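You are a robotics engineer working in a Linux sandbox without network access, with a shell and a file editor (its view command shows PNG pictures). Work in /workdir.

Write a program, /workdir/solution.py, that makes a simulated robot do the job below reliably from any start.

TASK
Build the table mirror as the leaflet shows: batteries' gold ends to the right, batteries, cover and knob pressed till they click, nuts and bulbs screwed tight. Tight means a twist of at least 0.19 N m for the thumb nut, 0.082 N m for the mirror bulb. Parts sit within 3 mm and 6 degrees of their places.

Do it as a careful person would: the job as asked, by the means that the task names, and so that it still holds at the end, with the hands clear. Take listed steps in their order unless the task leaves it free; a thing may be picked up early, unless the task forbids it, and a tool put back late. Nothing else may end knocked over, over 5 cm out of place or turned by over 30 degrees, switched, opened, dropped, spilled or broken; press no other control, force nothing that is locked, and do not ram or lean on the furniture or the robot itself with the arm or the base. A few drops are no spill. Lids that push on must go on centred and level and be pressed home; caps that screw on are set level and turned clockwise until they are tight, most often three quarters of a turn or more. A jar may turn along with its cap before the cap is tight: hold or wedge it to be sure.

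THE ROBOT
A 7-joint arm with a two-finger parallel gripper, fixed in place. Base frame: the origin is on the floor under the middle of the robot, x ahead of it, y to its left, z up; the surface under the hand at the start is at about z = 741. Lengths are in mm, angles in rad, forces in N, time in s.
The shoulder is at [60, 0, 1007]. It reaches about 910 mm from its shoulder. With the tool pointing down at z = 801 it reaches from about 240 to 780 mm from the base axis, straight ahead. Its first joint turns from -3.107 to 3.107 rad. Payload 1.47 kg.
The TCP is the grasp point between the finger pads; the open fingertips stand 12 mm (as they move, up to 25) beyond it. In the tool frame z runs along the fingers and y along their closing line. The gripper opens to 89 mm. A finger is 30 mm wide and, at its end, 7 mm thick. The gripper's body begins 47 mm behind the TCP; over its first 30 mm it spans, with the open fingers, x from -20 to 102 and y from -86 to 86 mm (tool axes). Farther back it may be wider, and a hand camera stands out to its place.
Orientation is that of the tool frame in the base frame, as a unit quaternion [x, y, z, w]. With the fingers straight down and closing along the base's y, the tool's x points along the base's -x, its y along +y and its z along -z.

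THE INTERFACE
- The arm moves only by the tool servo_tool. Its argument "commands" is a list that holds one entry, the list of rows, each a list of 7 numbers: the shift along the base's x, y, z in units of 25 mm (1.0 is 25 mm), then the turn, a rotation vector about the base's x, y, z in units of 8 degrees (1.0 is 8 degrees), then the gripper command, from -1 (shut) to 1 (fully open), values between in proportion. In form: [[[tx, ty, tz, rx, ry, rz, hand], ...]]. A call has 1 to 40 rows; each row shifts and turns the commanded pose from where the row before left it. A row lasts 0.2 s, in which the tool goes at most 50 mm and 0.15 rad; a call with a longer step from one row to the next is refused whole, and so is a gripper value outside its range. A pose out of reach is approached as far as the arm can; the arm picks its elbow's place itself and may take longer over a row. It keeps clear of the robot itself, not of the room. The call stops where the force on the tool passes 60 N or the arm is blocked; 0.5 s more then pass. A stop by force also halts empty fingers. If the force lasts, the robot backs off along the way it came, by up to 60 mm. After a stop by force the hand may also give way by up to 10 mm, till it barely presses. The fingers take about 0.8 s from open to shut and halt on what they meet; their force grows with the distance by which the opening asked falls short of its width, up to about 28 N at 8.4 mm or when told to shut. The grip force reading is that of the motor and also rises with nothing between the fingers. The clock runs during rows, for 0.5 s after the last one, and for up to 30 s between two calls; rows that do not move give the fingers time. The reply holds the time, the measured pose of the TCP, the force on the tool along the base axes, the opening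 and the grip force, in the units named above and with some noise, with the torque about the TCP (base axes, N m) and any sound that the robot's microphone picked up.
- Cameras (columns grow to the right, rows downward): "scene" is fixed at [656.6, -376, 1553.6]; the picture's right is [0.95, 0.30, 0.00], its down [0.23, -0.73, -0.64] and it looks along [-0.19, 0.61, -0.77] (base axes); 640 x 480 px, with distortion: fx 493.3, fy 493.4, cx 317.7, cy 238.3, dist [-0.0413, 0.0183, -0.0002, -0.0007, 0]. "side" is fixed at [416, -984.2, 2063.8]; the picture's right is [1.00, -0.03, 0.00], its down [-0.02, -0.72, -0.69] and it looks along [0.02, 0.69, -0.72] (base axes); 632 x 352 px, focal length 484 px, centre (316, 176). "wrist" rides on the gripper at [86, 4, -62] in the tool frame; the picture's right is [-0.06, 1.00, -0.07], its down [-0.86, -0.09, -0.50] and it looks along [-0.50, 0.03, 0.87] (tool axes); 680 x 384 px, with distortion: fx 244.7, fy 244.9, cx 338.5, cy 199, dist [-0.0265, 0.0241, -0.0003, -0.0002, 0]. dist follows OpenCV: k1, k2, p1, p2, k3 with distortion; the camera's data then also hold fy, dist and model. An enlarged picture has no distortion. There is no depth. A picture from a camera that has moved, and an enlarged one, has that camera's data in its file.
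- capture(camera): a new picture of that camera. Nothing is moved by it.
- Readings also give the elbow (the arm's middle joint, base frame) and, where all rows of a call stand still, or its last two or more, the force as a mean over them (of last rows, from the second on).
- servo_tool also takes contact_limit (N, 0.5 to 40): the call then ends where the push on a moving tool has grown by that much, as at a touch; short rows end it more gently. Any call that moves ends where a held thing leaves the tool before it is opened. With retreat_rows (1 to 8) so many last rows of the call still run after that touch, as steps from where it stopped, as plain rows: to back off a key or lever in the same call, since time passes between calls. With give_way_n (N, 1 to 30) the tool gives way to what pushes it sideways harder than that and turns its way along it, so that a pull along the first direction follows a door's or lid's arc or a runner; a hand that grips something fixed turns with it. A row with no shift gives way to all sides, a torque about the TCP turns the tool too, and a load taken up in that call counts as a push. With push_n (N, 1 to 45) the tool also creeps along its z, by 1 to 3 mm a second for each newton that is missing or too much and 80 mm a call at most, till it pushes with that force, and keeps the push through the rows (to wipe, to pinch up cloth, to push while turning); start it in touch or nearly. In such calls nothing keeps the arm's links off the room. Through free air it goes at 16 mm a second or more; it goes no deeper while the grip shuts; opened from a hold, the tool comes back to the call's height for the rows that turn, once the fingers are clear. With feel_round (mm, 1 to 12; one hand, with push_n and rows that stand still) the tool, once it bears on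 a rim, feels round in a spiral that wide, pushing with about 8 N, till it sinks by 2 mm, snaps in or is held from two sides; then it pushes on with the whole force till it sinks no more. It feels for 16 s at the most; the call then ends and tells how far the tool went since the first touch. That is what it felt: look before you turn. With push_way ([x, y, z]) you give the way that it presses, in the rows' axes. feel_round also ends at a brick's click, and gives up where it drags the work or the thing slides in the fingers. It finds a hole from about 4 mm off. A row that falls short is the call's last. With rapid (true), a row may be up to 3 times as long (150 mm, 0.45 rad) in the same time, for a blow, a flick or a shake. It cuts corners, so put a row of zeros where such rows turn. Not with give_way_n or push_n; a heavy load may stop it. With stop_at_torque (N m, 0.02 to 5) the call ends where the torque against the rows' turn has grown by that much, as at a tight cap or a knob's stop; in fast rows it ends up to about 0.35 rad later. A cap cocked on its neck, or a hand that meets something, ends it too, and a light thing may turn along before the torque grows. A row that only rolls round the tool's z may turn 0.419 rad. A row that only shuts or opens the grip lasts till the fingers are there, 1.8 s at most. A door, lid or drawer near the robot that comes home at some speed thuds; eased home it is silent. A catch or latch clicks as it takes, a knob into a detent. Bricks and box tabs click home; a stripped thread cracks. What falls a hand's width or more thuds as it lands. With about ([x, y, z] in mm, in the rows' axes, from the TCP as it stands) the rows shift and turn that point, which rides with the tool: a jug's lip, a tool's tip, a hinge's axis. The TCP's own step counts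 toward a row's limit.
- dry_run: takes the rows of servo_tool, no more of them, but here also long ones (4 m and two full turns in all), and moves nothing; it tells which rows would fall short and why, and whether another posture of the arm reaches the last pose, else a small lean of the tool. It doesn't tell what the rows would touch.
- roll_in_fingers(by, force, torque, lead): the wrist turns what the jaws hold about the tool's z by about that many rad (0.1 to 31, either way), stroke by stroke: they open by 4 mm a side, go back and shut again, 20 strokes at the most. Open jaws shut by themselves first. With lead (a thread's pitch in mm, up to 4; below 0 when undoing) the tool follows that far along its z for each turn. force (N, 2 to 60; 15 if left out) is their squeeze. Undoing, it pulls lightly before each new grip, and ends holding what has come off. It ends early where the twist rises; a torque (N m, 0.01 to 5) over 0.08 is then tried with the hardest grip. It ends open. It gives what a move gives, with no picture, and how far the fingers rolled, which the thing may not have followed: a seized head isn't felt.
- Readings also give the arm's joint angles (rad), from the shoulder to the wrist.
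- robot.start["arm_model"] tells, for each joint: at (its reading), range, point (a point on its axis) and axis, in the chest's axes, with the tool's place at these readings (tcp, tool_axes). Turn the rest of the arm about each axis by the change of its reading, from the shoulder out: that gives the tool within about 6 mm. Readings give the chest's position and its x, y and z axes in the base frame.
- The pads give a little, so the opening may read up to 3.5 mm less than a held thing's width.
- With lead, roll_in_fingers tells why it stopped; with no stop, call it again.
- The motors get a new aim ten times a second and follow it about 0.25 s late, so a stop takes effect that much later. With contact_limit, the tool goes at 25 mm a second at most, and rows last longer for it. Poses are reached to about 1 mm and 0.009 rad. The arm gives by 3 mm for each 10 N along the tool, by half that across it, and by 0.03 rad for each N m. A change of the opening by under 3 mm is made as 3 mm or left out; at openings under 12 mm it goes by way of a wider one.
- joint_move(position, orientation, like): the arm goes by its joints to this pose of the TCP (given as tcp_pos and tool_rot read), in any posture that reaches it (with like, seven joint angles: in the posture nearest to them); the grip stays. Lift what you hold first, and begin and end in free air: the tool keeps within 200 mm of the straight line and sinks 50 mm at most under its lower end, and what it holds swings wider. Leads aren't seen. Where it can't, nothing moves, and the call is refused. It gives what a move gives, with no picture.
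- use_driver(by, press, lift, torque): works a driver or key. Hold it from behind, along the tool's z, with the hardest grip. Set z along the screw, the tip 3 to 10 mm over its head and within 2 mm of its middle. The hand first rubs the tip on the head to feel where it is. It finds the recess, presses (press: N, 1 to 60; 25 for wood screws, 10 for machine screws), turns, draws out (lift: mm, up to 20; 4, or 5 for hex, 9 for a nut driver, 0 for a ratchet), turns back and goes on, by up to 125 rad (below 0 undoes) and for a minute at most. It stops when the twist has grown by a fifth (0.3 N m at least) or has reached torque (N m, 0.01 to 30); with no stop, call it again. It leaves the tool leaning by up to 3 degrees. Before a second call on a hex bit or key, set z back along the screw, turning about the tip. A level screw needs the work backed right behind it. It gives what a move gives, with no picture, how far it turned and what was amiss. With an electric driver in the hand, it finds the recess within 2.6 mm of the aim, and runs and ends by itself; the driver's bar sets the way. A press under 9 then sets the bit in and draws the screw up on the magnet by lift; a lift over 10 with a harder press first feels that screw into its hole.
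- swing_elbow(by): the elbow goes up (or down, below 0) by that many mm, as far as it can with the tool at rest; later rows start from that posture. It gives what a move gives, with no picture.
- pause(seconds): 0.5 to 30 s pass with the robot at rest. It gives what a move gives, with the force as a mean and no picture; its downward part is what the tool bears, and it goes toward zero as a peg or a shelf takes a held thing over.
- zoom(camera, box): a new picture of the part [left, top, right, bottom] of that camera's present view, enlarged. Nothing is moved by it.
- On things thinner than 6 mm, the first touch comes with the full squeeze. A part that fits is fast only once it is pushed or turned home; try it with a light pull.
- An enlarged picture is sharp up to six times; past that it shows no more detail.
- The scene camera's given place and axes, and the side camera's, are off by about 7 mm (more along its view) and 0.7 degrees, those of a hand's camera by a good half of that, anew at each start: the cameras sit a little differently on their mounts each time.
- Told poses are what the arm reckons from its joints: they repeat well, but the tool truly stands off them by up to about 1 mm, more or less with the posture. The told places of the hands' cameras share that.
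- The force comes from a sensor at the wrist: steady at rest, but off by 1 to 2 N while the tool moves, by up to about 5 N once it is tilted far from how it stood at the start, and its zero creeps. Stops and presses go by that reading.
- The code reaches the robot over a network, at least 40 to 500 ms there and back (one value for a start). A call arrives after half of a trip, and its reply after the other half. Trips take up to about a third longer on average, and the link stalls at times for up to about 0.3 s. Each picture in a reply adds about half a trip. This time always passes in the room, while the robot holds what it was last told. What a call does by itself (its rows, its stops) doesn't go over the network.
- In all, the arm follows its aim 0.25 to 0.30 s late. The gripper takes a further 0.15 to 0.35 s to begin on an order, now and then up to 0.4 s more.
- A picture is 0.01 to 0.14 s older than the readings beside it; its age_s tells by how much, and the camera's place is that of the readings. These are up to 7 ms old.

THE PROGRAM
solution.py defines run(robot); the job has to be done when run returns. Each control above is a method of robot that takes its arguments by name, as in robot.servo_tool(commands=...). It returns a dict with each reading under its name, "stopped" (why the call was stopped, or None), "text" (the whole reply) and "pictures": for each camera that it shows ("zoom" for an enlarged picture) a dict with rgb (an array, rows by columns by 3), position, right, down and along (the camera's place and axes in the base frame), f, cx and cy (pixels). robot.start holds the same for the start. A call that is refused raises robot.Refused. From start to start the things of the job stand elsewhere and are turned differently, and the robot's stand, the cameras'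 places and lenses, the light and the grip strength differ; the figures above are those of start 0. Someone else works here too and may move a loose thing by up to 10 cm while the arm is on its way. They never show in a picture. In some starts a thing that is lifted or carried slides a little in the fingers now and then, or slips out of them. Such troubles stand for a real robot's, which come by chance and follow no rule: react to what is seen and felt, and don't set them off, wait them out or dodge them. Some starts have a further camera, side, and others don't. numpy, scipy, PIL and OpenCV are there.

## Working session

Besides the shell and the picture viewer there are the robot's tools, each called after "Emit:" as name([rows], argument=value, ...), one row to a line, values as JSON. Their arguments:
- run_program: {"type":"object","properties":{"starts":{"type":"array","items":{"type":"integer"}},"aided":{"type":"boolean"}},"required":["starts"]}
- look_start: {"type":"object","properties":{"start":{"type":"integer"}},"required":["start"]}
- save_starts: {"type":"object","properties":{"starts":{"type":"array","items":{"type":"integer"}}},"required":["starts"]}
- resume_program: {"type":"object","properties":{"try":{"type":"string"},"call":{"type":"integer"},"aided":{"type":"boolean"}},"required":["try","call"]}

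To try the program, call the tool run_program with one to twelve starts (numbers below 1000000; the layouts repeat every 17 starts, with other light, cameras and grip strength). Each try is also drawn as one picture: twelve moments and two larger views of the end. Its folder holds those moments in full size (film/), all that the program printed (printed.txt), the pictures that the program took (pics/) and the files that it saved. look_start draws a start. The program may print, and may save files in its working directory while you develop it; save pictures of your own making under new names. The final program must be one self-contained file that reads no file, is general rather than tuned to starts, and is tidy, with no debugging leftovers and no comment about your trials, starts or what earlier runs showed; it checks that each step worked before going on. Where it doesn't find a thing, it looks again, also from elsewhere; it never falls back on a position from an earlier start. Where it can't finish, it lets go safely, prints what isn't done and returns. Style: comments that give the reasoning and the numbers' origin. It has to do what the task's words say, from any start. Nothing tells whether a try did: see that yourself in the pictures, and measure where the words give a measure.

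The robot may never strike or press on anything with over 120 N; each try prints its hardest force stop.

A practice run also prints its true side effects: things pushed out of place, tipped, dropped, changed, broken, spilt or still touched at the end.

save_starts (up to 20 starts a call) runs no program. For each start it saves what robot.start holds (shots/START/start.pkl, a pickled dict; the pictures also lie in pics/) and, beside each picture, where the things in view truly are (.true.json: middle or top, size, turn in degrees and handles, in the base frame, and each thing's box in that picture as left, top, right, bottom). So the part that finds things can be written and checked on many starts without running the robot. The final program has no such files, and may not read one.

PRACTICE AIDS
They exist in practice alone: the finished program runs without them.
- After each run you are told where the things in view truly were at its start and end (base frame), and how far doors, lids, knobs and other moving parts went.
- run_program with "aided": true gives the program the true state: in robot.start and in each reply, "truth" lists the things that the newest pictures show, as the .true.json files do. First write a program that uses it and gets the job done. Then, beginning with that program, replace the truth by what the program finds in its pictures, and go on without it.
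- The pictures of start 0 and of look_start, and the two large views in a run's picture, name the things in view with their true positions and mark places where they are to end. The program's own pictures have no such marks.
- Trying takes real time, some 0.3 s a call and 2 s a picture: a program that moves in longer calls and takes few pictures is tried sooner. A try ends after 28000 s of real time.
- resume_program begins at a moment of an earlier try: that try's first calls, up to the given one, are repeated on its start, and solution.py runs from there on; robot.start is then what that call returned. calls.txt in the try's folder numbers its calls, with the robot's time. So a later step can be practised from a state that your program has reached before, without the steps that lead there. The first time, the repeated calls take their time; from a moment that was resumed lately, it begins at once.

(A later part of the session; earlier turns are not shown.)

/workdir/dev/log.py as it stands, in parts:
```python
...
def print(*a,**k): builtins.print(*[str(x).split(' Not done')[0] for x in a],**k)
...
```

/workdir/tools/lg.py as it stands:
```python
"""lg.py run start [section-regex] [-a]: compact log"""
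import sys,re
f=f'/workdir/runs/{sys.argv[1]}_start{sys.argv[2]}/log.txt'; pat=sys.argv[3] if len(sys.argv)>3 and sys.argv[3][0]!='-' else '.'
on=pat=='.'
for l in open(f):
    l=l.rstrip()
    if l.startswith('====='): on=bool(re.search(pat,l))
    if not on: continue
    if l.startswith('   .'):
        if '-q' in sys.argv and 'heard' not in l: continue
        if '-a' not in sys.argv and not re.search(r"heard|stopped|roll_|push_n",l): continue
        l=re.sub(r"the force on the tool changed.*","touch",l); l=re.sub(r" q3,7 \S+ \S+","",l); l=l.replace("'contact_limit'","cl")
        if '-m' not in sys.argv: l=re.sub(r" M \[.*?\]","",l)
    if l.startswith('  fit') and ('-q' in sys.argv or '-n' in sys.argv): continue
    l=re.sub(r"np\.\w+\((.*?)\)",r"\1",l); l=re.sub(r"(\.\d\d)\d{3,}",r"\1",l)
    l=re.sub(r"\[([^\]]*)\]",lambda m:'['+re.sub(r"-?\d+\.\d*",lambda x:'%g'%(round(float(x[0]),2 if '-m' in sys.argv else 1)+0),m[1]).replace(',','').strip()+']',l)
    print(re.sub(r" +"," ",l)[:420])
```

```bash
cd /workdir && for s in 34 35 39 42 45 47; do echo "-- $s"; python3 tools/lg.py 016 $s 'bulb' -n -q | grep -B1 '> take' | grep plan_move | cut -c14-100 | uniq -c | head -12; done
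```

```text
-- 34
      2 ('cost 0.00 g0.00 w26 open 38 part 32 tilt 0 0', array([0 0 25.8])) cpu 0.0
      1 ('cost 1.17 g0.70 w26 open 38 part 32 tilt 20 10', array([2 0 34])) cpu 4.4
      1 ('cost 2.27 g0.85 w26 open 38 part 32 tilt 35 55', array([1.2 0 31.1])) cpu 0.7
      1 ('cost 0.00 g0.00 w26 open 38 part 32 tilt 0 0', array([0 0 25.8])) cpu 0.0
-- 35
      1 ('cost 0.00 g0.00 w30 open 42 part 36 tilt 0 0', array([0 0 31.2])) cpu 0.0
      1 ('cost 0.30 g0.00 w30 open 42 part 36 tilt 10 10', array([-2.1 0 31.4])) cpu 0.6
      1 ('cost 0.00 g0.00 w30 open 42 part 36 tilt 0 0', array([0 0 31.2])) cpu 0.0
      1 ('cost 2.10 g1.70 w30 open 42 part 36 tilt 21 0', array([-2 0 26.9])) cpu 4.3
      1 ('cost 2.07 g0.35 w30 open 42 part 36 tilt 34 55', array([-2.9 0 32.6])) cpu 0.5
      1 ('cost 0.01 g0.00 w30 open 42 part 36 tilt 0 0', array([0 0 31.2])) cpu 0.0
-- 39
      1 ('cost 0.00 g0.00 w28 open 40 part 34 tilt 0 0', array([0 0 28.6])) cpu 0.0
      1 ('cost 0.03 g0.00 w28 open 40 part 34 tilt 0 0', array([0 0 28.6])) cpu 0.0
      1 ('cost 1.26 g1.20 w28 open 40 part 34 tilt 2 0', array([2 0 36.5])) cpu 5.1
      1 ('cost 1.70 g0.35 w28 open 40 part 34 tilt 35 55', array([-2.9 0 30.5])) cpu 0.6
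      1 ('cost 0.00 g0.00 w28 open 40 part 34 tilt 0 0', array([0 0 28.6])) cpu 0.0
-- 42
      1 ('cost 0.27 g0.20 w27 open 39 part 33 tilt 2 0', array([-9 0 35.2])) cpu 4.5
      1 ('cost 1.68 g0.35 w27 open 39 part 33 tilt 32 55', array([-2.9 0 29.3])) cpu 0.7
      1 ('cost 0.00 g0.00 w27 open 39 part 33 tilt 0 0', array([0 0 27.1])) cpu 0.0
      1 ('cost 0.95 g0.45 w27 open 39 part 33 tilt 17 15', array([-4.8 0 36.5])) cpu 5.6
      1 ('cost 1.69 g0.35 w27 open 39 part 33 tilt 32 55', array([-2.9 0 29.3])) cpu 0.7
      1 ('cost 0.00 g0.00 w27 open 39 part 33 tilt 0 0', array([0 0 27.1])) cpu 0.0
      1 ('cost 1.28 g1.20 w27 open 39 part 33 tilt 4 0', array([-2 0 35.2])) cpu 6.9
      1 ('cost 2.50 g2.20 w27 open 39 part 33 tilt 6 0', array([-2 0 23.2])) cpu 7.8
      1 ('cost 1.72 g0.35 w27 open 39 part 33 tilt 38 55', array([-2.9 0 29.3])) cpu 0.8
      1 ('cost 0.00 g0.00 w27 open 39 part 33 tilt 0 0', array([0 0 27.1])) cpu 0.0
-- 45
      1 ('cost 0.00 g0.00 w28 open 40 part 34 tilt 0 0', array([0 0 28.4])) cpu 0.0
      1 ('cost 0.33 g0.00 w28 open 40 part 34 tilt 0 0', array([0 0 28.4])) cpu 0.1
      1 ('cost 0.64 g0.20 w28 open 40 part 34 tilt 1 0', array([-9 0 36.3])) cpu 2.9
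      1 ('cost 0.31 g0.20 w28 open 40 part 34 tilt 1 0', array([9 0 36.3])) cpu 2.7
      3 ('cost 0.21 g0.20 w28 open 40 part 34 tilt 0 0', array([9 0 36.3])) cpu 2.7
      1 ('cost 0.21 g0.20 w28 open 40 part 34 tilt 0 0', array([9 0 36.3])) cpu 2.8
      1 ('cost 0.21 g0.20 w28 open 40 part 34 tilt 0 0', array([9 0 36.3])) cpu 2.6
      1 ('cost 0.21 g0.20 w28 open 40 part 34 tilt 0 0', array([9 0 36.3])) cpu 2.5
      1 ('cost 0.21 g0.20 w28 open 40 part 34 tilt 1 0', array([9 0 36.3])) cpu 2.6
      1 ('cost 0.22 g0.20 w28 open 40 part 34 tilt 1 0', array([9 0 36.3])) cpu 2.4
      1 ('cost 0.21 g0.20 w28 open 40 part 34 tilt 0 0', array([9 0 36.3])) cpu 2.6
      1 ('cost 0.21 g0.20 w28 open 40 part 34 tilt 0 0', array([9 0 36.3])) cpu 2.4
-- 47
      2 ('cost 0.00 g0.00 w29 open 41 part 35 tilt 0 0', array([0 0 30.1])) cpu 0.0
      1 ('cost 1.13 g0.70 w29 open 41 part 35 tilt 20 0', array([2 0 37.9])) cpu 4.2
      1 ('cost 0.22 g0.20 w29 open 41 part 35 tilt 1 0', array([9 0 37.9])) cpu 3.4
      1 ('cost 0.22 g0.20 w29 open 41 part 35 tilt 1 0', array([9 0 37.9])) cpu 3.3
      1 ('cost 0.22 g0.20 w29 open 41 part 35 tilt 1 0', array([9 0 37.9])) cpu 3.4
      2 ('cost 0.22 g0.20 w29 open 41 part 35 tilt 1 0', array([9 0 37.9])) cpu 3.5
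      1 ('cost 0.21 g0.20 w29 open 41 part 35 tilt 1 0', array([9 0 37.9])) cpu 3.5
      1 ('cost 0.22 g0.20 w29 open 41 part 35 tilt 1 0', array([9 0 37.9])) cpu 3.4
      1 ('cost 0.22 g0.20 w29 open 41 part 35 tilt 1 0', array([9 0 37.9])) cpu 3.7
      1 ('cost 0.22 g0.20 w29 open 41 part 35 tilt 1 0', array([9 0 37.9])) cpu 3.4
      1 ('cost 0.22 g0.20 w29 open 41 part 35 tilt 1 0', array([9 0 37.9])) cpu 3.8
      2 ('cost 0.22 g0.20 w29 open 41 part 35 tilt 1 0', array([9 0 37.9])) cpu 3.2
```

```bash
cd /workdir && python3 tools/lg.py 016 38 'right pillar' -q | head -40 | cut -c1-150; grep -n 'fit .* pillar' runs/016_start38/log.txt | awk -F: '$1>0' | sed -n '25,60p' | cut -c1-150
```

```text
===== mount right pillar t 536.2
 > inspect pillar t 536.2
 > offset right pillar pillar t 549.2
 < offset [514.4 -27.7 177.8] cpu 0.0
 > plan_move pillar t 549.2
 < plan_move ('cost 0.16 g0.00 w21 open 33 part 27 tilt 0 0', array([2.1 0 107.2])) cpu 0.1
 > take pillar t 549.2
 > look_in_hand t 576.8
 < look_in_hand (array([-0.2 -0.2 62.7]), array([-0.2 0.1 -57.3])) cpu 0.0
 > track_base t 576.8
 < track_base (True, array([453.3 280.1 734.3]), -66.56) cpu 0.1
 > lower right pillar t 576.8
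 > look_in_hand t 585.6
 < look_in_hand (array([-0.1 -0.1 62.7]), array([-0.2 0.1 -57.3])) cpu 0.0
 < lower (True, array([99.9 44.1 31.1])) cpu 0.1
 > check_seat right pillar pillar t 610.3
 > track_base t 615.3
 < track_base (True, array([453.3 280.3 734.3]), -66.52) cpu 0.1
 > offset right pillar pillar t 615.3
 < offset [3.6 -2.5 2.2] cpu 0.0
SETBACK in check_seat : the right pillar does not sit in its place
 > recover t 615.3
 > track_base t 622.7
 < track_base (True, array([453.4 280.2 734.3]), -66.57) cpu 0.1
===== mount right pillar t 622.7
 > inspect pillar t 622.7
SETBACK in inspect : the pillar is no longer where it was
 > recover t 631.1
 > track_base t 637.7
 < track_base (True, array([453.2 280.2 734.3]), -66.56) cpu 0.1
===== mount right pillar t 637.7
 > scan t 637.7
 > find pillar t 664.8
 < find [] cpu 6.8
 > scan t 664.8
 > find pillar t 696.6
 < find [array([556 211 806])] cpu 5.7
 > inspect pillar t 696.6
SETBACK in inspect : the pillar is no longer where it was
 > scan t 716.4
218:  fit 120 pillar v61+2 r 3 share 0.00 at [292.28 458.5  809.58] moved [0. 0. 0.] turn [0. 0. 0.] 
334:  fit 156 pillar v80+2 r 3 share 0.81 at [291.28 459.01 809.59] moved [-1.01  0.51  0.01] turn [0.   0.   0.03] 
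463:  fit 195 pillar v107+2 r 6 share 0.98 at [292.26 458.71 809.53] moved [ 0.98 -0.3  -0.06] turn [0.   0.   0.07] 
464:  fit 196 pillar v107+2 r 6 share 0.73 at [292.26 458.75 809.58] moved [ 0.98 -0.26 -0.01] turn [0.   0.   0.05] 
467:  fit 199 pillar v108+2 r 3 share 0.00 at [203.92 587.5  809.02] moved [0. 0. 0.] turn [0. 0. 0.] 
477:  fit 201 pillar v111+1 r 2.5 share 0.99 at [292.5  458.54 809.38] moved [ 0.24 -0.17 -0.15] turn [ 0.    0.   -0.16] 
478:  fit 202 pillar v107+3 r 1.5 share 0.99 at [292.38 458.64 809.31] moved [-0.12  0.1  -0.07] turn [ 0.  0. -0.] 
487:  fit 203 pillar v112+1 r 2.65 share 0.98 at [ 462.7   375.9  1041.98] moved [ 0.25 -0.11 -0.15] turn [ 0.09 -0.07  0.08] 
506:  fit 206 pillar v117+1 r 4 share 0.98 at [455.34 394.56 836.28] moved [ 0.   -0.49 -0.87] turn [ 0.03 -0.12  0.02] 
515:  fit 207 pillar v118+2 r 6 share 0.98 at [204.47 587.71 809.45] moved [0.56 0.21 0.42] turn [ 0.    0.   -0.49] 
516:  fit 208 pillar v118+2 r 6 share 0.72 at [204.5  587.72 809.45] moved [0.58 0.22 0.42] turn [ 0.    0.   -0.52] 
529:  fit 213 pillar v122+1 r 2.5 share 0.99 at [204.34 587.46 809.36] moved [-0.13 -0.25 -0.08] turn [0.   0.   0.57] 
530:  fit 214 pillar v118+3 r 1.5 share 0.99 at [204.43 587.61 809.33] moved [ 0.09  0.15 -0.03] turn [ 0.    0.   -0.26] 
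539:  fit 215 pillar v123+1 r 2.65 share 0.98 at [ 531.44  220.54 1041.94] moved [ 0.11  0.19 -0.03] turn [ 0.03 -0.14 -0.01] 
548:  fit 217 pillar v126+1 r 2.65 share 0.98 at [538.77 202.54 993.31] moved [-0.01 -0.04  0.03] turn [0.   0.05 0.01] 
562:  fit 219 pillar v129+1 r 4 share 0.97 at [538.09 201.72 834.55] moved [-0.31 -1.19 -2.6 ] turn [-2.14 -0.18  0.38] 
576:  fit 221 pillar v132+2 r 6 share 0.57 at [537.95 202.69 836.63] moved [-0.14  0.98  2.08] turn [ 0.   -0.   -2.56] 
577:  fit 222 pillar v132+2 r 6 share 0.43 at [539.04 203.32 837.38] moved [0.95 1.6  2.83] turn [-0.    0.   -2.52] 
594:  fit 224 pillar v138+12 r 5.0 share 0.60 at [537.12 204.41 824.56] moved [ 1.17 -4.29  7.77] turn [ 0.    0.   -9.18] 
595:  fit 225 pillar v138+12 r 5.0 share 0.81 at [537.79 202.81 809.34] moved [  5.84 -11.88   4.32] turn [ 0.    0.   -2.39] 
596:  fit 226 pillar v138+12 r 5.0 share 0.35 at [535.64 195.67 840.01] moved [-2.3   0.97  2.86] turn [0.  0.  7.3] 
597:  fit 227 pillar v138+12 r 5.0 share 0.16 at [426.26 291.23 802.46] moved [ 0.31 -1.46 -2.55] turn [ 0.    0.   12.72] 
598:  fit 228 pillar v138+12 r 5.0 share 0.18 at [441.44 293.47 805.43] moved [-0.51 -3.22  0.41] turn [0.   0.   7.69] 
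599:  fit 229 pillar v138+12 r 5.0 share 0.73 at [537.68 200.95 810.25] moved [-6.27 14.26  5.24] turn [ 0.    0.   -2.87] 
600:  fit 230 pillar v138+12 r 5.0 share 0.39 at [534.4  213.14 810.46] moved [ 0.46 -1.55  5.45] turn [  0.    0.  -16.3] 
601:  fit 231 pillar v138+12 r 5.0 share 0.26 at [441.49 298.92 799.67] moved [-4.46  0.23 -5.34] turn [ 0.   0.  23.9] 
611:  fit 232 pillar v150+12 r 5.0 share 0.15 at [499.75 204.16 836.87] moved [ 3.14 -0.89 -0.28] turn [ 0.    0.   -8.61] 
612:  fit 233 pillar v150+12 r 5.0 share 0.18 at [559.74 211.12 804.54] moved [ 1.12  0.08 -0.47] turn [0.   0.   3.23] 
613:  fit 234 pillar v150+12 r 5.0 share 0.97 at [537.53 203.57 837.33] moved [ 0.91 -1.48  0.18] turn [ 0.    0.   12.23] 
614:  fit 235 pillar v150+12 r 5.0 share 0.49 at [556.22 210.68 805.81] moved [-0.4  -0.36  0.8 ] turn [  0.     0.   -16.92] 
615:  fit 236 pillar v150+12 r 5.0 share 0.12 at [496.29 203.35 836.15] moved [ 3.67 -1.7  -1.  ] turn [0.   0.   3.29] 
616:  fit 237 pillar v150+12 r 5.0 share 0.03 at [490.76 206.84 835.86] moved [ 0.14 -0.2  -1.29] turn [ 0.    0.   -5.72] 
623:  fit 238 pillar v162+2 r 6 share 0.35 at [556.3  207.71 804.6 ] moved [ 0.08 -2.98 -1.21] turn [ 0.    0.   -7.68] 
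624:  fit 239 pillar v162+2 r 6 share 0.14 at [558.88 211.45 804.02] moved [ 2.66  0.76 -1.79] turn [0.   0.   7.21] 
634:  fit 240 pillar v166+12 r 5.0 share 0.14 at [410.31 375.74 814.72] moved [ 0.41 -0.47 -2.07] turn [0.   0.   0.07] 
635:  fit 241 pillar v166+12 r 5.0 share 0.12 at [370.79 291.61 835.17] moved [ 2.89 -0.6  -1.98] turn [ 0.    0.   -0.07] 
```

```bash
cd /workdir && cat src/c_shapes.py | sed -n 1,184p
```

```text
# ---------------------------------------------------------------------------
# Models. The kit's measures are those of the leaflet's plan view and of
# close-ups, for a base 260 mm long; all parts share one size factor.
# ---------------------------------------------------------------------------

KIT = {"pane": 1, "pillar": 2, "bar": 1, "cup": 1, "bulb": 3, "cover": 1, "knob": 1, "battery": 2, "nut": 2}
DECK = 31.0                   # the base's top face
ROD_X, ROD_Y, ROD_TOP = 100.0, 44.0, 192.5
WELL_Y, CELL_PITCH = -26.0, 28.0
PLUS_X = 42.0                 # the red marks, at the batteries' gold ends
CUP_AT, KNOB_AT = (-85.0, -30.0), (85.0, -30.0)
SHAFT_TOP = 43.0
PILLAR_TOP, PANE_TOP = 130.0, 124.0
BAR_TOP, SOCKET_TOP, SOCKET_PITCH = 16.0, 29.5, 52.0
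NUT_TOP, KNOB_TOP, CUP_TOP, COVER_TOP, BULB_TOP = 14.2, 17.0, 55.0, 14.0, 62.0
CELL_RADIUS, CELL_HALF, BULB_RADIUS = 7.0, 24.3, 14.0
TRAY_FLOOR, RIM_TOP, RACK_TOP = 5.0, 15.5, 20.0
# A thread's pitch, the twist to ask for, and the part's width and the fingertips' height on it while it is turned.
Thread = namedtuple("Thread", "pitch torque width tips")
THREADS = {"nut": Thread(1.25, 0.24, 26.8, 4), "bulb": Thread(2.75, 0.11, 28, 28)}


def base_shape():
    shape = Shape()
    shape.block((-130, 130), (-70, 70), (3.3, DECK - 0.2), WHITE, corner=14, solid=False)
    wx, wy = 26.5, (WELL_Y - 31.2, WELL_Y + 31.2)
    for xs, ys in (((-130, -wx), (-70, 70)), ((wx, 130), (-70, 70)), ((-wx, wx), (-70, wy[0])), ((-wx, wx), (wy[1], 70))):
        shape.block(xs, ys, (0, DECK))
    shape.block((-wx, wx), wy, (0, 10))
    for k, side in enumerate((-1, 1)):
        shape.line((side * wx, wy[0], DECK), (side * wx, wy[1], DECK), Z, -side * X, ANY)
        shape.line((-wx, wy[k], DECK), (wx, wy[k], DECK), Z, -side * Y, ANY)
        y = WELL_Y + side * CELL_PITCH / 2
        for a, b in ((3.2, 0.6), (0.6, 3.2)):
            shape.patch((PLUS_X - a, PLUS_X + a), (y - b, y + b), DECK, RED)
        shape.lathe([(4, DECK + 6), (4, ROD_TOP - 1.7), (2.9, ROD_TOP)], STEEL, (side * ROD_X, ROD_Y), smooth=True)
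        xs = sorted((side * 84.3, side * 112))
        shape.patch(xs, (ROD_Y - 10.6, ROD_Y + 10.6), DECK + 4.7, ANY)
    shape.hole(20.5, DECK + 7, CUP_AT)
    shape.hole(23.4, DECK + 7, CUP_AT)
    shape.lathe([(3, DECK), (3, SHAFT_TOP - 1), (2.2, SHAFT_TOP)], ANY, KNOB_AT)
    return shape


def turned_shape(profile, colour, bore=0.0, smooth=False):
    shape = Shape()
    shape.lathe(profile, colour, smooth=smooth)
    if bore:
        shape.hole(bore, profile[-1][1])
    return shape


def battery_shape():
    """Its z runs from the middle to the gold end."""
    shape = Shape()
    shape.lathe([(CELL_RADIUS, -CELL_HALF), (CELL_RADIUS, 9.3)], DARK, smooth=True)
    shape.rings.pop()
    shape.rings.append((9.3 * Z, CELL_RADIUS, (1, 0), (0, 1), DARK, True))
    shape.lathe([(CELL_RADIUS, 9.3), (CELL_RADIUS, CELL_HALF)], BRASS, smooth=True)
    shape.rings.pop(-2)
    return shape


def cover_shape():
    shape = Shape()
    shape.block((-32, 32), (-36, 36), (1.3, 2.6), PINK, corner=4, solid=False)
    shape.block((-32, 32), (-36, 36), (0, 2.6))
    shape.block((-16, 16), (-6, 6), (2.6, COVER_TOP))
    return shape


def pillar_shape():
    """Its z is the bore's axis and its x points out of the groove."""
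    shape = Shape()
    shape.block((-11, 15), (-10, 10), (0, PILLAR_TOP), PINK)
    shape.lines = [line for line in shape.lines if not (line[0][0] == line[1][0] == 15 and line[0][1] != line[1][1])]
    for side in (-1, 1):
        shape.line((15, side * 4.2, PILLAR_TOP), (15, side * 10, PILLAR_TOP), X, Z, PINK)
        shape.line((15, side * 2.6, 0), (15, side * 10, 0), X, -Z, PINK)
        shape.line((15, side * 2.6, 0), (15, side * 2.6, PILLAR_TOP - 8), X, side * Y, ANY, True)
    shape.hole(4.6, PILLAR_TOP)
    return shape


def pane_shape(end_marks=()):
    """Its faces mirror the room, so only the bluish rims are of use."""
    shape = Shape()
    shape.block((-91.5, 91.5), (-2, 2), (0, PANE_TOP))
    shape.patch((-91.5, 91.5), (-2, 2), PANE_TOP, GLASS)
    for x, y in itertools.product((-1, 1), repeat=2):
        shape.line((91.5 * x, 2 * y, 0), (91.5 * x, 2 * y, PANE_TOP), x * X, y * Y, ANY)
    for x, z in itertools.product((-1, 1), end_marks):
        shape.line((91.5 * x, -2, z), (91.5 * x, 2, z), Z, x * X, ANY, True)
    return shape


def bar_shape():
    shape = Shape()
    shape.block((-118, 118), (-16, 16), (0, BAR_TOP), WHITE)
    for side in (-1, 1):
        shape.hole(4.5, BAR_TOP, (side * ROD_X, 0))
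    for k in (-1, 0, 1):
        shape.lathe([(11.3, BAR_TOP), (11.3, SOCKET_TOP - 0.6), (10.7, SOCKET_TOP)], ANY, (k * SOCKET_PITCH, 0))
        shape.hole(6.7, SOCKET_TOP, (k * SOCKET_PITCH, 0))
    return shape


def tray_shape():
    shape = Shape()
    shape.block((-135, 135), (-115, 115), (0, RIM_TOP), WARM, corner=14, solid=False)
    shape.block((-135, 135), (-115, 115), (0, TRAY_FLOOR))
    for side in (-1, 1):
        shape.block(sorted((side * 130, side * 135)), (-115, 115), (0, RIM_TOP))
        shape.block((-135, 135), sorted((side * 110, side * 115)), (0, RIM_TOP))
    return shape


def rack_shape():
    """The tray that has the bulb rack and the battery cradles."""
    shape = tray_shape()
    shape.block((-100, 100), (58, 92), (TRAY_FLOOR, RACK_TOP), ANY)
    for x in (-75, 0, 75):
        shape.hole(7, RACK_TOP, (x, 75))
    for x, y in itertools.product((-92, -58), (-30, -75)):
        shape.block((x - 3, x + 3), (y - 7.5, y + 7.5), (TRAY_FLOOR, 9))
        for side in (-9, 9):
            shape.block((x - 3, x + 3), (y + side - 1.5, y + side + 1.5), (TRAY_FLOOR, 17.3))
            shape.patch((x - 2.8, x + 2.8), (y + side - 1.3, y + side + 1.3), 17.3, ANY)
    return shape


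def leaflet_shape(height=297):
    """An A3 board that leans back; its origin is the middle of its lower edge."""
    shape, board = Shape(), turn(1.10 * X)
    shape.patch((-210, 210), (0, height), 0, WHITE)
    shape.lines = [(*put(board, line[:4]), *line[4:]) for line in shape.lines[:3]]     # the top is out of view
    shape.solids = Solids.box((-210, 210), (0, 297), (-6, 0)).placed(board)
    return shape


SHAPES = {
    "leaflet": leaflet_shape(),
    "base": base_shape(), "battery": battery_shape(), "cover": cover_shape(), "pillar": pillar_shape(),
    "pane": pane_shape(), "bar": bar_shape(), "tray": tray_shape(), "rack": rack_shape(),
    "nut": turned_shape([(13.4, 4.3), (13.4, NUT_TOP - 0.5), (12.9, NUT_TOP)], ANY, 4.3),
    "knob": turned_shape([(15, 0), (15, KNOB_TOP - 1), (14, KNOB_TOP)], PINK),
    "cup": turned_shape([(19.9, 1), (19.9, CUP_TOP - 0.5), (19.4, CUP_TOP)], ANY, 16.8),
    "bulb": turned_shape([(10.6, 12), (13, 16), (13, 24.5), (14, 32), (14, 48), (12.1, 55), (7, 60.1),
                          (0, BULB_TOP)], CREAM, smooth=True),
}
SHAPES["bulb"].lathe([(3.5, 0.3), (5.7, 2.5), (5.7, 12)], ANY, smooth=True)
SHAPES["nut"].solids += Solids.cylinder(9, (0, 4.3))


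def symmetries(kind):
    """The turns that leave a thing as it is; round ones are tried every 10 degrees."""
    count = {"pillar": 1, "base": 1, "leaflet": 1, "rack": 1, "cover": 2, "pane": 2, "bar": 2, "tray": 2}.get(kind, 36)
    return np.array([turn(2 * np.pi * k / count * Z) for k in range(count)])


def fingertip(width):
    """How far the fingertips stand beyond the TCP: they swing on links of 55 mm."""
    return float(np.sqrt(55.0 ** 2 - (width / 2 - 8.9) ** 2) - 30.0)


def hand_solids(width, with_camera=True):
    """The hand in the tool's axes: finger plates, their ribs and links, the body and the camera."""
    tip, solids = fingertip(width), Solids()
    for side in (-1, 1):
        for x, inner, outer, back, front in ((16, 0, 7, 40, 0), (8, 7, 13.5, 42, 8), (13, 2, 17.5, 56, 40),
                                             (6, 15, 33, 70, 50), (6, 30, 51 - width / 9, 90, 60)):
            ys = side * (width / 2 + inner), side * (width / 2 + outer)
            solids += Solids.box((-x, x), ys, (tip - back, tip - front))
    solids += Solids.box((-22, 31), (-52, 52), (-80, -47)) + Solids.box((-38, 38), (-52, 52), (-160, -80))
    if with_camera:
        solids += Solids.box((-56, -32), (-22, 22), (-122, -80)) + Solids.cylinder(45, (-260, -160))
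        solids += Solids.box(*[(-17, 17)] * 3).placed(shift([95, 0, -81]) @ turn(-0.52 * Y))
        solids += Solids.box((36, 90), (-7, 7), (-130, -88))
    return solids


@functools.cache
def hand_hull(width):
    return Hull(hand_solids(width))
```

```bash
cd /workdir && python3 tools/vf.py 016 38 3 0.6 f219 f221 && python3 -c "
from PIL import Image; print(Image.open('/workdir/tmp/a.png').size)"
```

```text
(1224, 231)
```

```bash
cd /workdir && python3 tools/vf.py 016 38 2 1.0 f219 f221; python3 tools/lg.py 016 38 'right pillar' -n -a | sed -n '/> lower/,/check_seat/p' | head -20 | cut -c1-330
```

```text
 > lower right pillar t 576.8
 . 582.2 servo 6 [538.5 202.1 1080.8] err [0 0 0] F [-0.5 -0.2 -0.4] w 21.1 27.7
 . 585.6 servo 40 {cl: 6} [538.6 202.2 1056.1] err [0 0 0] F [-0.6 -0.2 0.5] w 21.1 27.9 stopped in row 11: touch
 > look_in_hand t 585.6
 < look_in_hand (array([-0.1 -0.1 62.7]), array([-0.2 0.1 -57.3])) cpu 0.0
 . 599.0 servo 3 {'push_n': 6, 'push_way': [0 0 -1], 'feel_round': 3} [538.4 204.8 975.9] err [-0.1 2.7 -80.2] F [-0.7 -0.2 1.4] w 21.1 28.1 the tool went since the first touch: [-0.4 2.8 -80.2]
 . 606.0 servo 28 {cl: 6} [538.2 204.2 899.9] err [0 0 0] F [-0.3 -3.6 1] w 21.1 27.5 stopped in row 28: touch
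 < lower (True, array([99.9 44.1 31.1])) cpu 0.1
 . 607.8 servo 1 [538.2 205.3 899.6] err [-0.2 0.5 -0.3] F [-0.6 -1.6 0.6] w 27.4 0.1
 . 610.3 servo 6 [537.6 204.9 939.9] err [-0.9 0.1 -0.1] F [-0.4 -0.2 -0.1] w 27.4 0.1
 > check_seat right pillar pillar t 610.3
```

View /workdir/tmp/a.png

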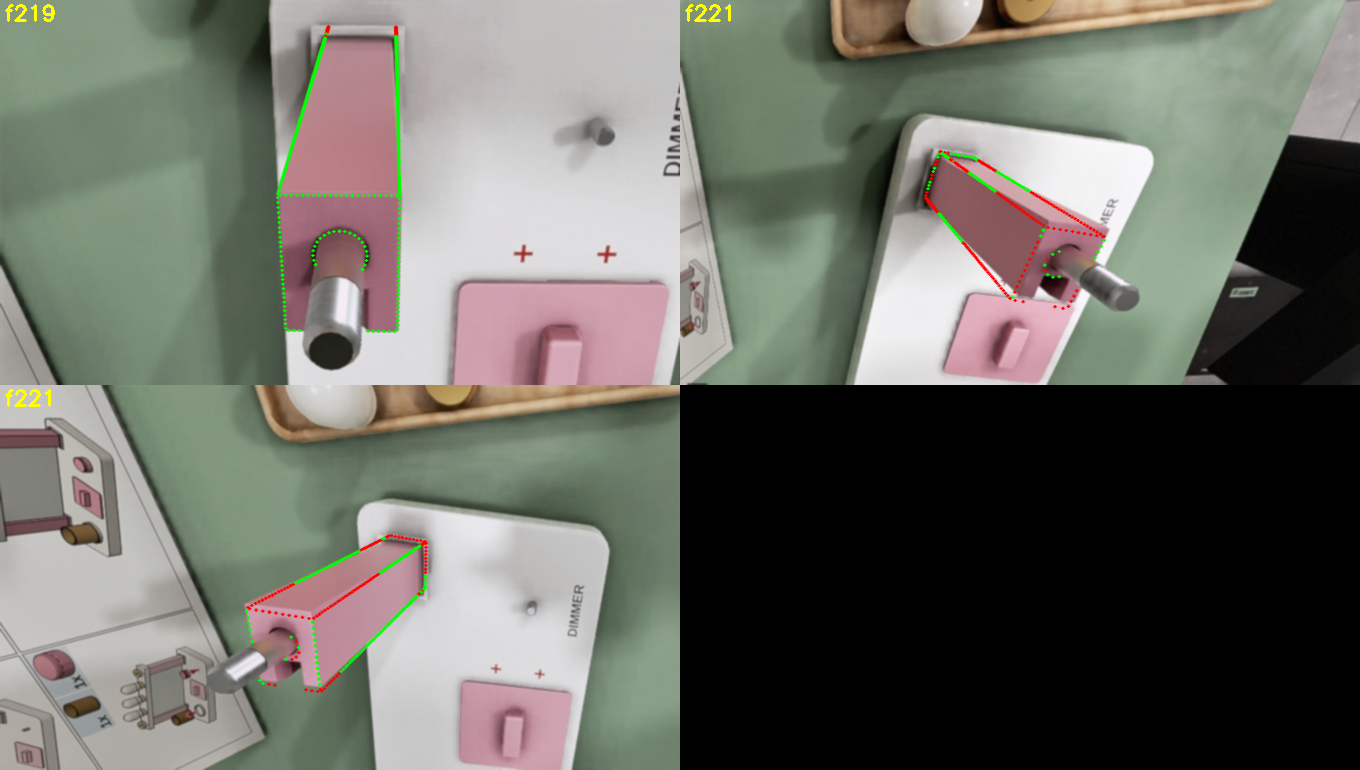

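```bash
cd /workdir && python3 tools/lg.py 016 40 'mount pane' | grep -v 'fit .* \(base\|bar\|cup\|nut\|rack\|bulb\|knob\)' | head -70 | cut -c1-150
```

```text
===== mount pane t 495.1
 > inspect pane t 495.1
 fit 223 pane v130+2 r 6 share 0.96 at [194.3 522 805.9] moved [-0.6 0.8 0.2] turn [0 0 -0.1]
 fit 224 pane v130+2 r 6 share 0.96 at [194.3 522 805.9] moved [-0.6 0.8 0.2] turn [0 0 -0.1]
 > offset pane pane t 503.7
 < offset [322 -32.9 0.1] cpu 0.0
 > plan_move pane t 503.7
 < plan_move ('cost 0.01 g0.00 w4 open 16 part 10 tilt 0 0', array([0 0 102.2])) cpu 0.0
 > take pane t 503.7
 fit 229 pane v134+1 r 2.5 share 0.89 at [193 524.2 805.9] moved [-1.3 2.3 0] turn [0 0 -0.1]
SETBACK in take : the pane has been moved
 > recover t 509.8
 > track_base t 513.7
 < track_base (False, array([682.7 467.2 735.7]), -37.73) cpu 0.3
===== mount pane t 517.9
 > inspect pane t 517.9
 fit 238 pane v138+2 r 6 share 0.95 at [193.9 521.6 805] moved [0.9 -2.6 -0.9] turn [0 0 0]
 fit 239 pane v138+2 r 6 share 0.95 at [193.9 521.6 805] moved [0.9 -2.6 -0.9] turn [0 0 0]
 > offset pane pane t 523.9
 < offset [517.6 -33.9 5.7] cpu 0.0
 > plan_move pane t 523.9
 < plan_move None cpu 0.0
 > lay_out pane t 523.9
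 > plan_move pane t 523.9
 < plan_move ('cost 0.04 g0.00 w4 open 16 part 10 tilt 0 0', array([0 0 102.2])) cpu 0.0
 > take pane t 523.9
 fit 244 pane v142+1 r 2.5 share 0.85 at [195.7 520.2 805] moved [1.8 -1.5 0] turn [0 0 0]
SETBACK in take : the pane has been moved
 > recover t 532.9
 > track_base t 536.6
 < track_base (False, array([683.5 466.4 735.7]), -37.78) cpu 0.3
===== mount pane t 540.0
 > inspect pane t 540.0
 fit 253 pane v146+2 r 6 share 0.96 at [194.1 521.6 804.6] moved [-1.6 1.5 -0.3] turn [0 0 0]
 fit 254 pane v146+2 r 6 share 0.96 at [194.1 521.6 804.6] moved [-1.6 1.5 -0.3] turn [0 0 0]
 > offset pane pane t 545.1
 < offset [518.3 -34.2 5.7] cpu 0.0
 > plan_move pane t 545.1
 < plan_move None cpu 0.0
 > lay_out pane t 545.1
 > plan_move pane t 545.1
 < plan_move ('cost 0.04 g0.00 w4 open 16 part 10 tilt 0 0', array([0 0 102.2])) cpu 0.0
 > take pane t 545.1
 fit 259 pane v150+1 r 2.5 share 0.84 at [195.3 520.7 804.6] moved [1.2 -1 0] turn [0 0 0.1]
 fit 260 pane v146+3 r 1.5 share 0.92 at [194.2 521.6 804.6] moved [-1.1 0.9 0] turn [0 0 0]
 > set_down t 562.4
SETBACK in set_down : the arm does not get there
 > recover t 573.2
 > put_back t 574.8
 > look_in_hand t 576.4
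 fit 261 pane v151+1 r 2.65 share 0.93 at [389.9 470.3 826.4] moved [-0.5 0.1 -3.5] turn [-1.3 0.6 -0.1]
 fit 262 pane v151+1 r 2.65 share 0.93 at [389.9 470.2 824.3] moved [-0.6 -0.1 -2.5] turn [-1.3 0.7 -0.1]
 fit 263 pane v151+1 r 2.65 share 0.93 at [389.9 470.1 822.1] moved [-0.6 -0.2 -1.7] turn [-1.3 0.7 -0.1]
 fit 264 pane v151+1 r 2.65 share 0.93 at [389.9 469.9 820] moved [-0.6 -0.3 -0.8] turn [-1.3 0.7 -0.1]
 fit 265 pane v151+1 r 2.65 share 0.92 at [389.9 469.8 818.3] moved [-0.6 -0.4 0.5] turn [-1.3 0.7 -0.1]
 fit 266 pane v151+1 r 2.65 share 0.92 at [389.9 469.7 815.8] moved [-0.6 -0.6 1] turn [-1.3 0.7 -0.1]
 fit 267 pane v151+1 r 2.65 share 0.92 at [389.9 469.6 813.6] moved [-0.6 -0.7 1.8] turn [-1.3 0.7 -0.1]
 fit 268 pane v151+1 r 2.65 share 0.87 at [389.8 469.4 811.6] moved [-0.7 -0.8 2.8] turn [-1.3 0.8 -0.1]
 < look_in_hand (array([-0.1 -0.5 65]), array([1.5 -0.1 -57.3])) cpu 0.2
 > set_down t 576.4
 . 588.7 servo 17 {cl: 3} [195.6 521.2 867.2] err [0 0 0] F [0.1 0.7 -0.1] w 4.0 26.3 stopped in row 17: touch
 > track_base t 593.7
 < track_base (False, array([687.6 463.4 735.7]), -37.77) cpu 0.4
===== mount pane t 597.5
 > inspect pane t 597.5
 fit 277 pane v155+2 r 6 share 0.95 at [195.1 520.4 804.9] moved [0.9 -1.2 0.2] turn [0 0 -0.4]
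 fit 278 pane v155+2 r 6 share 0.95 at [195.1 520.4 804.9] moved [0.9 -1.2 0.2] turn [0 0 -0.4]
 > offset pane pane t 602.7
 < offset [521.4 -34 6] cpu 0.0
 > plan_move pane t 602.7
```

```bash
cd /workdir && python3 tools/lg.py 016 40 'mount pane' | grep 'fit .* base' | head -9 | cut -c1-130; cat src/b_vision.py | sed -n 1,335p
```

```text
 fit 230 base v135+2 r 6 share 0.00 at [416.1 289.7 837.3] moved [0 0 0] turn [0 0 0]
 fit 231 base v137+1 r 20 share 0.81 at [415.3 289 837.3] moved [-0.8 -0.7 0] turn [0 0 -0.1]
 fit 232 base v137+1 r 20 share 0.50 at [415.3 288.7 837.3] moved [-0.9 -1 0] turn [0 0 1.8]
 fit 233 base v137+1 r 20 share 0.81 at [415.3 289 837.3] moved [-0.8 -0.7 0] turn [0 0 -2.4]
 fit 234 base v137+1 r 20 share 0.55 at [683.5 466.6 837.3] moved [11.4 9 0] turn [0 0 1]
 fit 235 base v137+1 r 20 share 0.85 at [682.7 467.2 837.3] moved [10.6 1.6 0] turn [0 0 -3]
 fit 236 base v137+1 r 20 share 0.19 at [483.4 -1.4 837.3] moved [-4.7 -3.1 0] turn [0 0 1.1]
 fit 237 base v137+1 r 20 share 0.16 at [485 7.1 837.3] moved [-3.1 5.4 0] turn [0 0 -1.2]
 fit 245 base v143+2 r 6 share 0.42 at [683.3 468.6 837.3] moved [0.6 1.4 0] turn [0 0 0]
# ---------------------------------------------------------------------------
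# Seeing: every pose is measured by laying a model's edges on the pictures.
# ---------------------------------------------------------------------------

ANY, WHITE, CREAM, PINK, WARM, BRASS, DARK, RED, STEEL, GLASS = range(10)


def above(value, limit, width):
    """A soft step from 0 to 1 at limit."""
    return 0.5 + 0.5 * np.tanh((value - limit) / width)


def likeness(rgb, colour):
    """How well white-balanced pixels match a colour, from 0 to 1.

    Ratios of channels are used, since the exposure changes with every picture.
    As (log r/g, log g/b) the table is near (-0.17, 0.22), wood (0.27, 0.46),
    brass (0.27, 0.85), the bulbs (0.03, 0.1) and the pink plastic (0.2 to 0.7, 0.1).
    """
    log = np.log(np.maximum(rgb, 0) + 6)
    a, b, value = log[..., 0] - log[..., 1], log[..., 1] - log[..., 2], rgb.max(-1)
    if colour == WHITE:
        return above(0.12, np.abs(a - 0.02), 0.04) * above(0.2, np.abs(b), 0.06) * above(value, 70, 20)
    if colour == CREAM:
        return above(0.14, np.abs(a - 0.04), 0.04) * above(0.3, np.abs(b), 0.07) * above(value, 65, 20)
    if colour == PINK:
        return above(a, 0.11, 0.04) * above(0.42 * a + 0.11, b, 0.06) * above(value, 35, 12)
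    if colour == WARM:
        return above(b, np.maximum(0.42 * a + 0.12, 0.24), 0.06) * above(a, 0.03, 0.05)
    if colour == BRASS:
        return above(b, 0.75, 0.2)
    if colour == DARK:
        return above(70, value, 25)
    if colour == RED:
        return above(a, 0.6, 0.2) * above(0.5 * a, b, 0.1)
    if colour == STEEL:
        return above(a, -0.14, 0.06)
    if colour == GLASS:
        return above(0.09, b, 0.04) * above(0.05, a, 0.04) * above(value, 70, 20)
    return np.ones(rgb.shape[:-1], np.float32)


class Lens:
    """What is known of the wrist camera: its seat on the tool and its colour cast."""

    def __init__(self, told_seat):
        self.told_seat = told_seat
        self.seat = told_seat.copy()
        self.balance = np.ones(3, np.float32)


def camera_pose(picture):
    axes = np.c_[picture["right"], picture["down"], picture["along"]]
    return pose(Rotation.from_matrix(axes).as_matrix(), picture["position"])


class View:
    """An enlarged, and therefore undistorted, picture of the wrist camera."""

    def __init__(self, picture, lens, width):
        self.lens, self.width, self.f = lens, width, picture["f"]
        self.rgb = cv2.GaussianBlur(np.float32(picture["rgb"]), (0, 0), 0.8)
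        self.size = np.array(self.rgb.shape[1::-1])
        self.centre = np.array([picture["cx"], picture["cy"]]) - 0.5    # pixel centres at whole numbers
        self.told = camera_pose(picture)

    @property
    def tool(self):
        return self.told @ inverse(self.lens.told_seat)

    @property
    def T(self):
        return self.tool @ self.lens.seat

    @property
    def eye(self):
        return self.T[:3, 3]

    def project(self, points):
        q = put(inverse(self.T), points)
        return self.f * q[..., :2] / np.maximum(q[..., 2:], 1) + self.centre

    def holds(self, uv, margin=1):
        return ((uv >= margin) & (uv < self.size - 1 - margin)).all(-1)

    def on_plane(self, uv, height):
        """Where the sight lines through these pixels meet a horizontal plane."""
        xy = (np.asarray(uv, float) - self.centre) / self.f
        rays = np.concatenate([xy, np.ones_like(xy[..., :1])], -1) @ self.T[:3, :3].T
        return self.eye + rays * (height - self.eye[2]) / np.minimum(rays[..., 2:], -0.05)

    def colours(self, uv):
        """White-balanced colours at a two-dimensional array of pixel places."""
        return cv2.remap(self.rgb, np.float32(uv), None, cv2.INTER_LINEAR,
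                         borderMode=cv2.BORDER_REPLICATE) * self.lens.balance

    def hand(self):
        return hand_solids(self.width, with_camera=False).placed(self.tool)


class Shape:
    """A thing's model at the nominal size: its solids and the edges that show.

    An edge has the normals of its two faces. It is an outline where just one of
    them faces the camera and a crease where both do. A mark (paint, a hole's
    rim) has its face's normal and the way from its colour outwards.
    """

    def __init__(self):
        self.solids = Solids()
        self.lines, self.rings, self.cones = [], [], []

    def skin(self):
        return self.solids.skin(5)

    @property
    def middle(self):
        return (self.skin.min(0) + self.skin.max(0)) / 2

    @property
    def radius(self):
        return np.linalg.norm(self.skin - self.middle, axis=1).max()

    def line(self, a, b, first, second, colour, mark=False):
        self.lines.append((np.array(a, float), np.array(b, float), first, second, colour, mark))

    def block(self, xs, ys, zs, colour=None, corner=0.0, solid=True):
        """A box; with rounded corners its upright edges are left out."""
        if solid:
            self.solids += Solids.box(xs, ys, zs)
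        if colour is None:
            return
        span = np.array([xs, ys, zs], float)
        for k in range(2 if corner else 3):
            i, j = (k + 1) % 3, (k + 2) % 3
            for p, q in itertools.product((0, 1), repeat=2):
                ends = np.zeros((2, 3))
                ends[:, i], ends[:, j], ends[:, k] = span[i, p], span[j, q], span[k] + [corner, -corner]
                self.line(*ends, np.eye(3)[i] * (2 * p - 1), np.eye(3)[j] * (2 * q - 1), colour)

    def patch(self, xs, ys, z, colour):
        """A rectangular mark on a face that looks up."""
        for k in (0, 1):
            self.line((xs[k], ys[0], z), (xs[k], ys[1], z), Z, X * (2 * k - 1), colour, True)
            self.line((xs[0], ys[k], z), (xs[1], ys[k], z), Z, Y * (2 * k - 1), colour, True)

    def hole(self, radius, z, at=(0, 0)):
        self.rings.append((np.array([*at, z], float), radius, (0, 1), (1, 0), ANY, True))

    def lathe(self, profile, colour, at=(0, 0), smooth=False, solid=True):
        """A turned body; its profile lists (radius, z) from the foot up."""
        profile = np.array(profile, float)
        normals = unit(np.diff(profile, axis=0) @ [[0, -1], [1, 0]])
        normals = np.r_[[[0, -1]], normals, [[0, 1]]]
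        for k, (radius, z) in enumerate(profile):
            if radius:
                self.rings.append((np.array([*at, z]), radius, *normals[k:k + 2], colour, None if smooth else False))
        for low, high, normal in zip(profile, profile[1:], normals[1:]):
            if high[1] > low[1]:
                self.cones.append((np.array([*at, 0.0]), low, high, normal, colour))
                if solid:
                    self.solids += Solids.cylinder((low[0] + high[0]) / 2, (low[1], high[1]), at)

    def edges(self, eye, step):
        """Points on the edges that face eye, with tangent, outward way, colour and weight."""
        found = []

        def add(points, tangents, first, second, colour, mark):
            sight = unit(eye - points)
            one, two = (sight * first).sum(1), (sight * second).sum(1)
            crease = (one > 0.05) & (two > 0.05) & (mark is False)
            keep = one > 0.2 if mark else crease | ((one > 0) != (two > 0))
            rows = np.zeros((len(points), 11))
            rows[:, :3], rows[:, 3:6], rows[:, 6:9] = points, tangents, second if mark else first + second
            rows[:, 9], rows[:, 10] = np.where(crease, ANY, colour), np.where(crease, 0.4, 1)
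            found.append(rows[keep])

        def along(a, b):
            count = max(1, int(np.linalg.norm(b - a) / step))
            return a + (np.arange(count)[:, None] + 0.5) / count * (b - a)

        for a, b, *rest in self.lines:
            add(along(a, b), unit(b - a), *rest)
        for centre, radius, first, second, *rest in self.rings:
            angles = np.linspace(0, 2 * np.pi, max(12, int(6.3 * radius / step)), endpoint=False)
            out = np.c_[np.cos(angles), np.sin(angles), 0 * angles]
            add(centre + radius * out, np.cross(Z, out), out * first[0] + Z * first[1],
                out * second[0] + Z * second[1], *rest)
        for foot, low, high, normal, colour in self.cones:
            # A cone's outline lies where its normal is square to the sight line.
            e = eye - foot
            cosine = (normal[0] * low[0] - normal[1] * (e[2] - low[1])) / (normal[0] * np.hypot(*e[:2]) + 1e-9)
            for side in (-1, 1) if abs(cosine) < 0.98 else ():
                out = level(heading(e) + side * np.arccos(cosine))
                a, b = foot + out * low[0] + Z * low[1], foot + out * high[0] + Z * high[1]
                add(along(a, b), unit(b - a), unit(eye - a), out * normal[0] + Z * normal[1], colour, True)
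        return np.concatenate(found)


class Thing:
    """A thing of some kind, with its pose and size factor."""

    def __init__(self, kind, T, scale):
        self.kind, self.shape, self.T, self.scale = kind, SHAPES[kind], T, scale

    def at(self, *point):
        """A point given in the nominal model's axes, in the base frame."""
        return put(self.T, np.array(point, float) * self.scale)

    @property
    def middle(self):
        return self.at(*self.shape.middle)

    @property
    def lying(self):
        return abs(self.T[2, 2]) < 0.7

    def skin(self):
        return put(self.T, self.shape.skin * self.scale)

    def solids(self):
        return self.shape.solids.placed(self.T, self.scale)

    def moved(self, T):
        return Thing(self.kind, T, self.scale)


def all_solids(things):
    return sum((thing.solids() for thing in things), Solids())


class Edges:
    """A thing's visible edge points in one view, each with the picture's edges near it."""

    def __init__(self, thing, view, reach, others):
        self.view = view
        eye = view.eye
        own = thing.solids()
        mm_per_px = max(own.distance([eye])[0], 40) / view.f
        rows = thing.shape.edges(put(inverse(thing.T), eye) / thing.scale, 5 * mm_per_px)
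        rows = rows[view.holds(view.project(put(thing.T, rows[:, :3] * thing.scale)), 4)]
        rows = rows[::len(rows) // 700 + 1]
        points = put(thing.T, rows[:, :3] * thing.scale)
        # Edge points lie on their own solids: they are tested from a little way off them.
        lifted = points + 0.8 * unit(rows[:, 6:9]) @ thing.T[:3, :3].T + 2 * unit(eye - points)
        seen = ~(own.hide(eye, lifted, -0.4) | others.hide(eye, lifted, 0.2) | view.hand().hide(eye, points, 1.2))
        rows, points = rows[seen], points[seen]
        self.model, self.weight, self.count = rows[:, :3], rows[:, 10], len(rows)
        if not self.count:
            return
        self.uv = view.project(points)
        tangent = unit(view.project(points + 0.1 * rows[:, 3:6] @ thing.T[:3, :3].T) - self.uv)
        outward = view.project(points + 0.1 * rows[:, 6:9] @ thing.T[:3, :3].T) - self.uv
        self.normal = tangent @ [[0, -1], [1, 0]]
        self.normal *= np.where((self.normal * outward).sum(1) < 0, -1, 1)[:, None]
        self.mm = put(inverse(view.T), points)[:, 2] / view.f
        self._search(tangent, rows[:, 9].astype(int), int(np.clip(reach / np.median(self.mm), 3, 60)))

    def _search(self, tangent, colours, reach):
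        """Rate each colour step along the normals, the more if the right colour ends there."""
        ticks = np.arange(-reach - 3, reach + 4)
        uv = self.uv[:, None] + ticks[:, None] * self.normal[:, None]
        rgb = sum(self.view.colours(uv + k * tangent[:, None]) for k in (-1.5, 0, 1.5)) / 3
        slope = np.sqrt(rgb[:, 2:] + 8) - np.sqrt(rgb[:, :-2] + 8)
        grey = slope.mean(2, keepdims=True)
        step = np.linalg.norm(grey + 3 * (slope - grey), axis=2)    # a shadow changes the grey alone
        left, middle, right = step[:, 1:-3], step[:, 2:-2], step[:, 3:-1]
        peak = (middle >= left) & (middle > right) & (middle > 0.3) & self.view.holds(uv[:, 3:-3])
        self.offset = ticks[3:-3] + 0.5 * (right - left) / np.maximum(2 * middle - left - right, 1e-6) * peak
        self.rating = peak * middle / (middle + 1.2)
        for colour in set(colours) - {ANY}:
            match = likeness(rgb[colours == colour], colour)
            self.rating[colours == colour] *= (0.08 + 0.92 * match[:, 1:-5]) * (1 - 0.75 * match[:, 5:-1])
        self.rating[colours == ANY] *= 0.7

    def compare(self, thing, spread, swell=0.0):
        """Each point's miss in mm from its likeliest edge, that edge's rating, and the way of the miss."""
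        T = self.view.T
        q = put(inverse(T) @ thing.T, self.model * thing.scale)
        now = ((self.view.f * q[:, :2] / q[:, 2:] + self.view.centre - self.uv) * self.normal).sum(1)
        miss = (self.offset - now[:, None]) * self.mm[:, None] - swell
        rating = self.rating * np.exp(-0.5 * (miss / np.maximum(spread, 0.8 * self.mm)[:, None]) ** 2)
        best = np.arange(self.count), rating.argmax(1)
        way = np.c_[self.normal, -(self.normal * q[:, :2]).sum(1) / q[:, 2]] @ T[:3, :3].T
        return miss[best], rating[best], way


def fit(thing, views, reach, slide, tilt, others=Solids(), about=None, resize=0.0, reseat=False):
    """Move a thing till its edges lie on those of the views; return the share that do.

    reach is how far off it may be. slide and tilt tell how sure its pose is
    beforehand (standard deviations) along and round the axes of the frame
    about, by default its own; resize is the same for its size. With reseat the
    camera's seat is fitted too: it is told to about 5 mm and 0.008 rad.
    Two more errors are fitted so that they are not taken for the thing's: blur
    and rounded corners swell all outlines by about 0.15 mm, and from posture
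    to posture the arm stands off its told pose by about 0.5 mm.
    """
    lens = views[0].lens
    posture = np.cumsum([0] + [gap(a.told, b.told) > 1 for a, b in zip(views, views[1:])])
    doubt = np.r_[np.ones(3) * slide, np.ones(3) * tilt, resize, np.repeat([5, 0.008], 3) * reseat, 0.15,
                  np.full(3 * posture[-1] + 3, 0.5 * (posture[-1] > 0))]
    about = thing.T if about is None else about
    relative, gone = inverse(about) @ thing.T, np.zeros(len(doubt))

    def seen_from(k):
        return thing.moved(shift((gone * doubt)[14 + 3 * k:][:3]) @ thing.T)

    for search in (reach, max(reach / 3, 0.9), 0.9)[:3 if reach > 2.7 else 2]:
        sets = [(k, edges) for k, view in zip(posture, views)
                if (edges := Edges(seen_from(k), view, search, others)).count > 3]
        if not sets:
            return 0.0
        for spread in np.maximum(search * np.array([0.6, 0.5, 0.4, 0.3, 0.22, 0.22]), 0.25):
            normal_matrix, pull = np.eye(len(doubt)), -gone
            for k, edges in sets:
                miss, rating, way = edges.compare(seen_from(k), spread, gone[13] * doubt[13])
                own, arm = way @ about[:3, :3], put(relative, edges.model * thing.scale)
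                seen, sight = way @ edges.view.T[:3, :3], put(inverse(edges.view.T) @ about, arm)
                J = doubt * np.c_[own, np.cross(arm, own), (arm * own).sum(1), -seen, -np.cross(sight, seen),
                                  np.ones(edges.count), np.kron(np.eye(posture[-1] + 1)[k], way)]
                # Errors of neighbouring points go together: a view counts as 40 points at the most.
                error = np.maximum(spread, edges.mm) / 2
                weight = rating * edges.weight * min(1, 40 / edges.count) / error ** 2
                normal_matrix += J.T @ (J * weight[:, None])
                pull = pull + J.T @ (miss * weight)
            change = np.linalg.solve(normal_matrix, pull)
            gone += change
            change *= doubt
            about = about @ shift(change[:3]) @ turn(change[3:6])
            thing.T, thing.scale = about @ relative, thing.scale * (1 + change[6])
            lens.seat = lens.seat @ shift(change[7:10]) @ turn(change[10:13])
    met = sum((edges.weight * np.minimum(edges.compare(seen_from(k), 0.45)[1] / 0.2, 1)).sum() for k, edges in sets)
    return float(met / (sum(edges.weight.sum() for _, edges in sets) + 3))      # a few points alone prove nothing
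```

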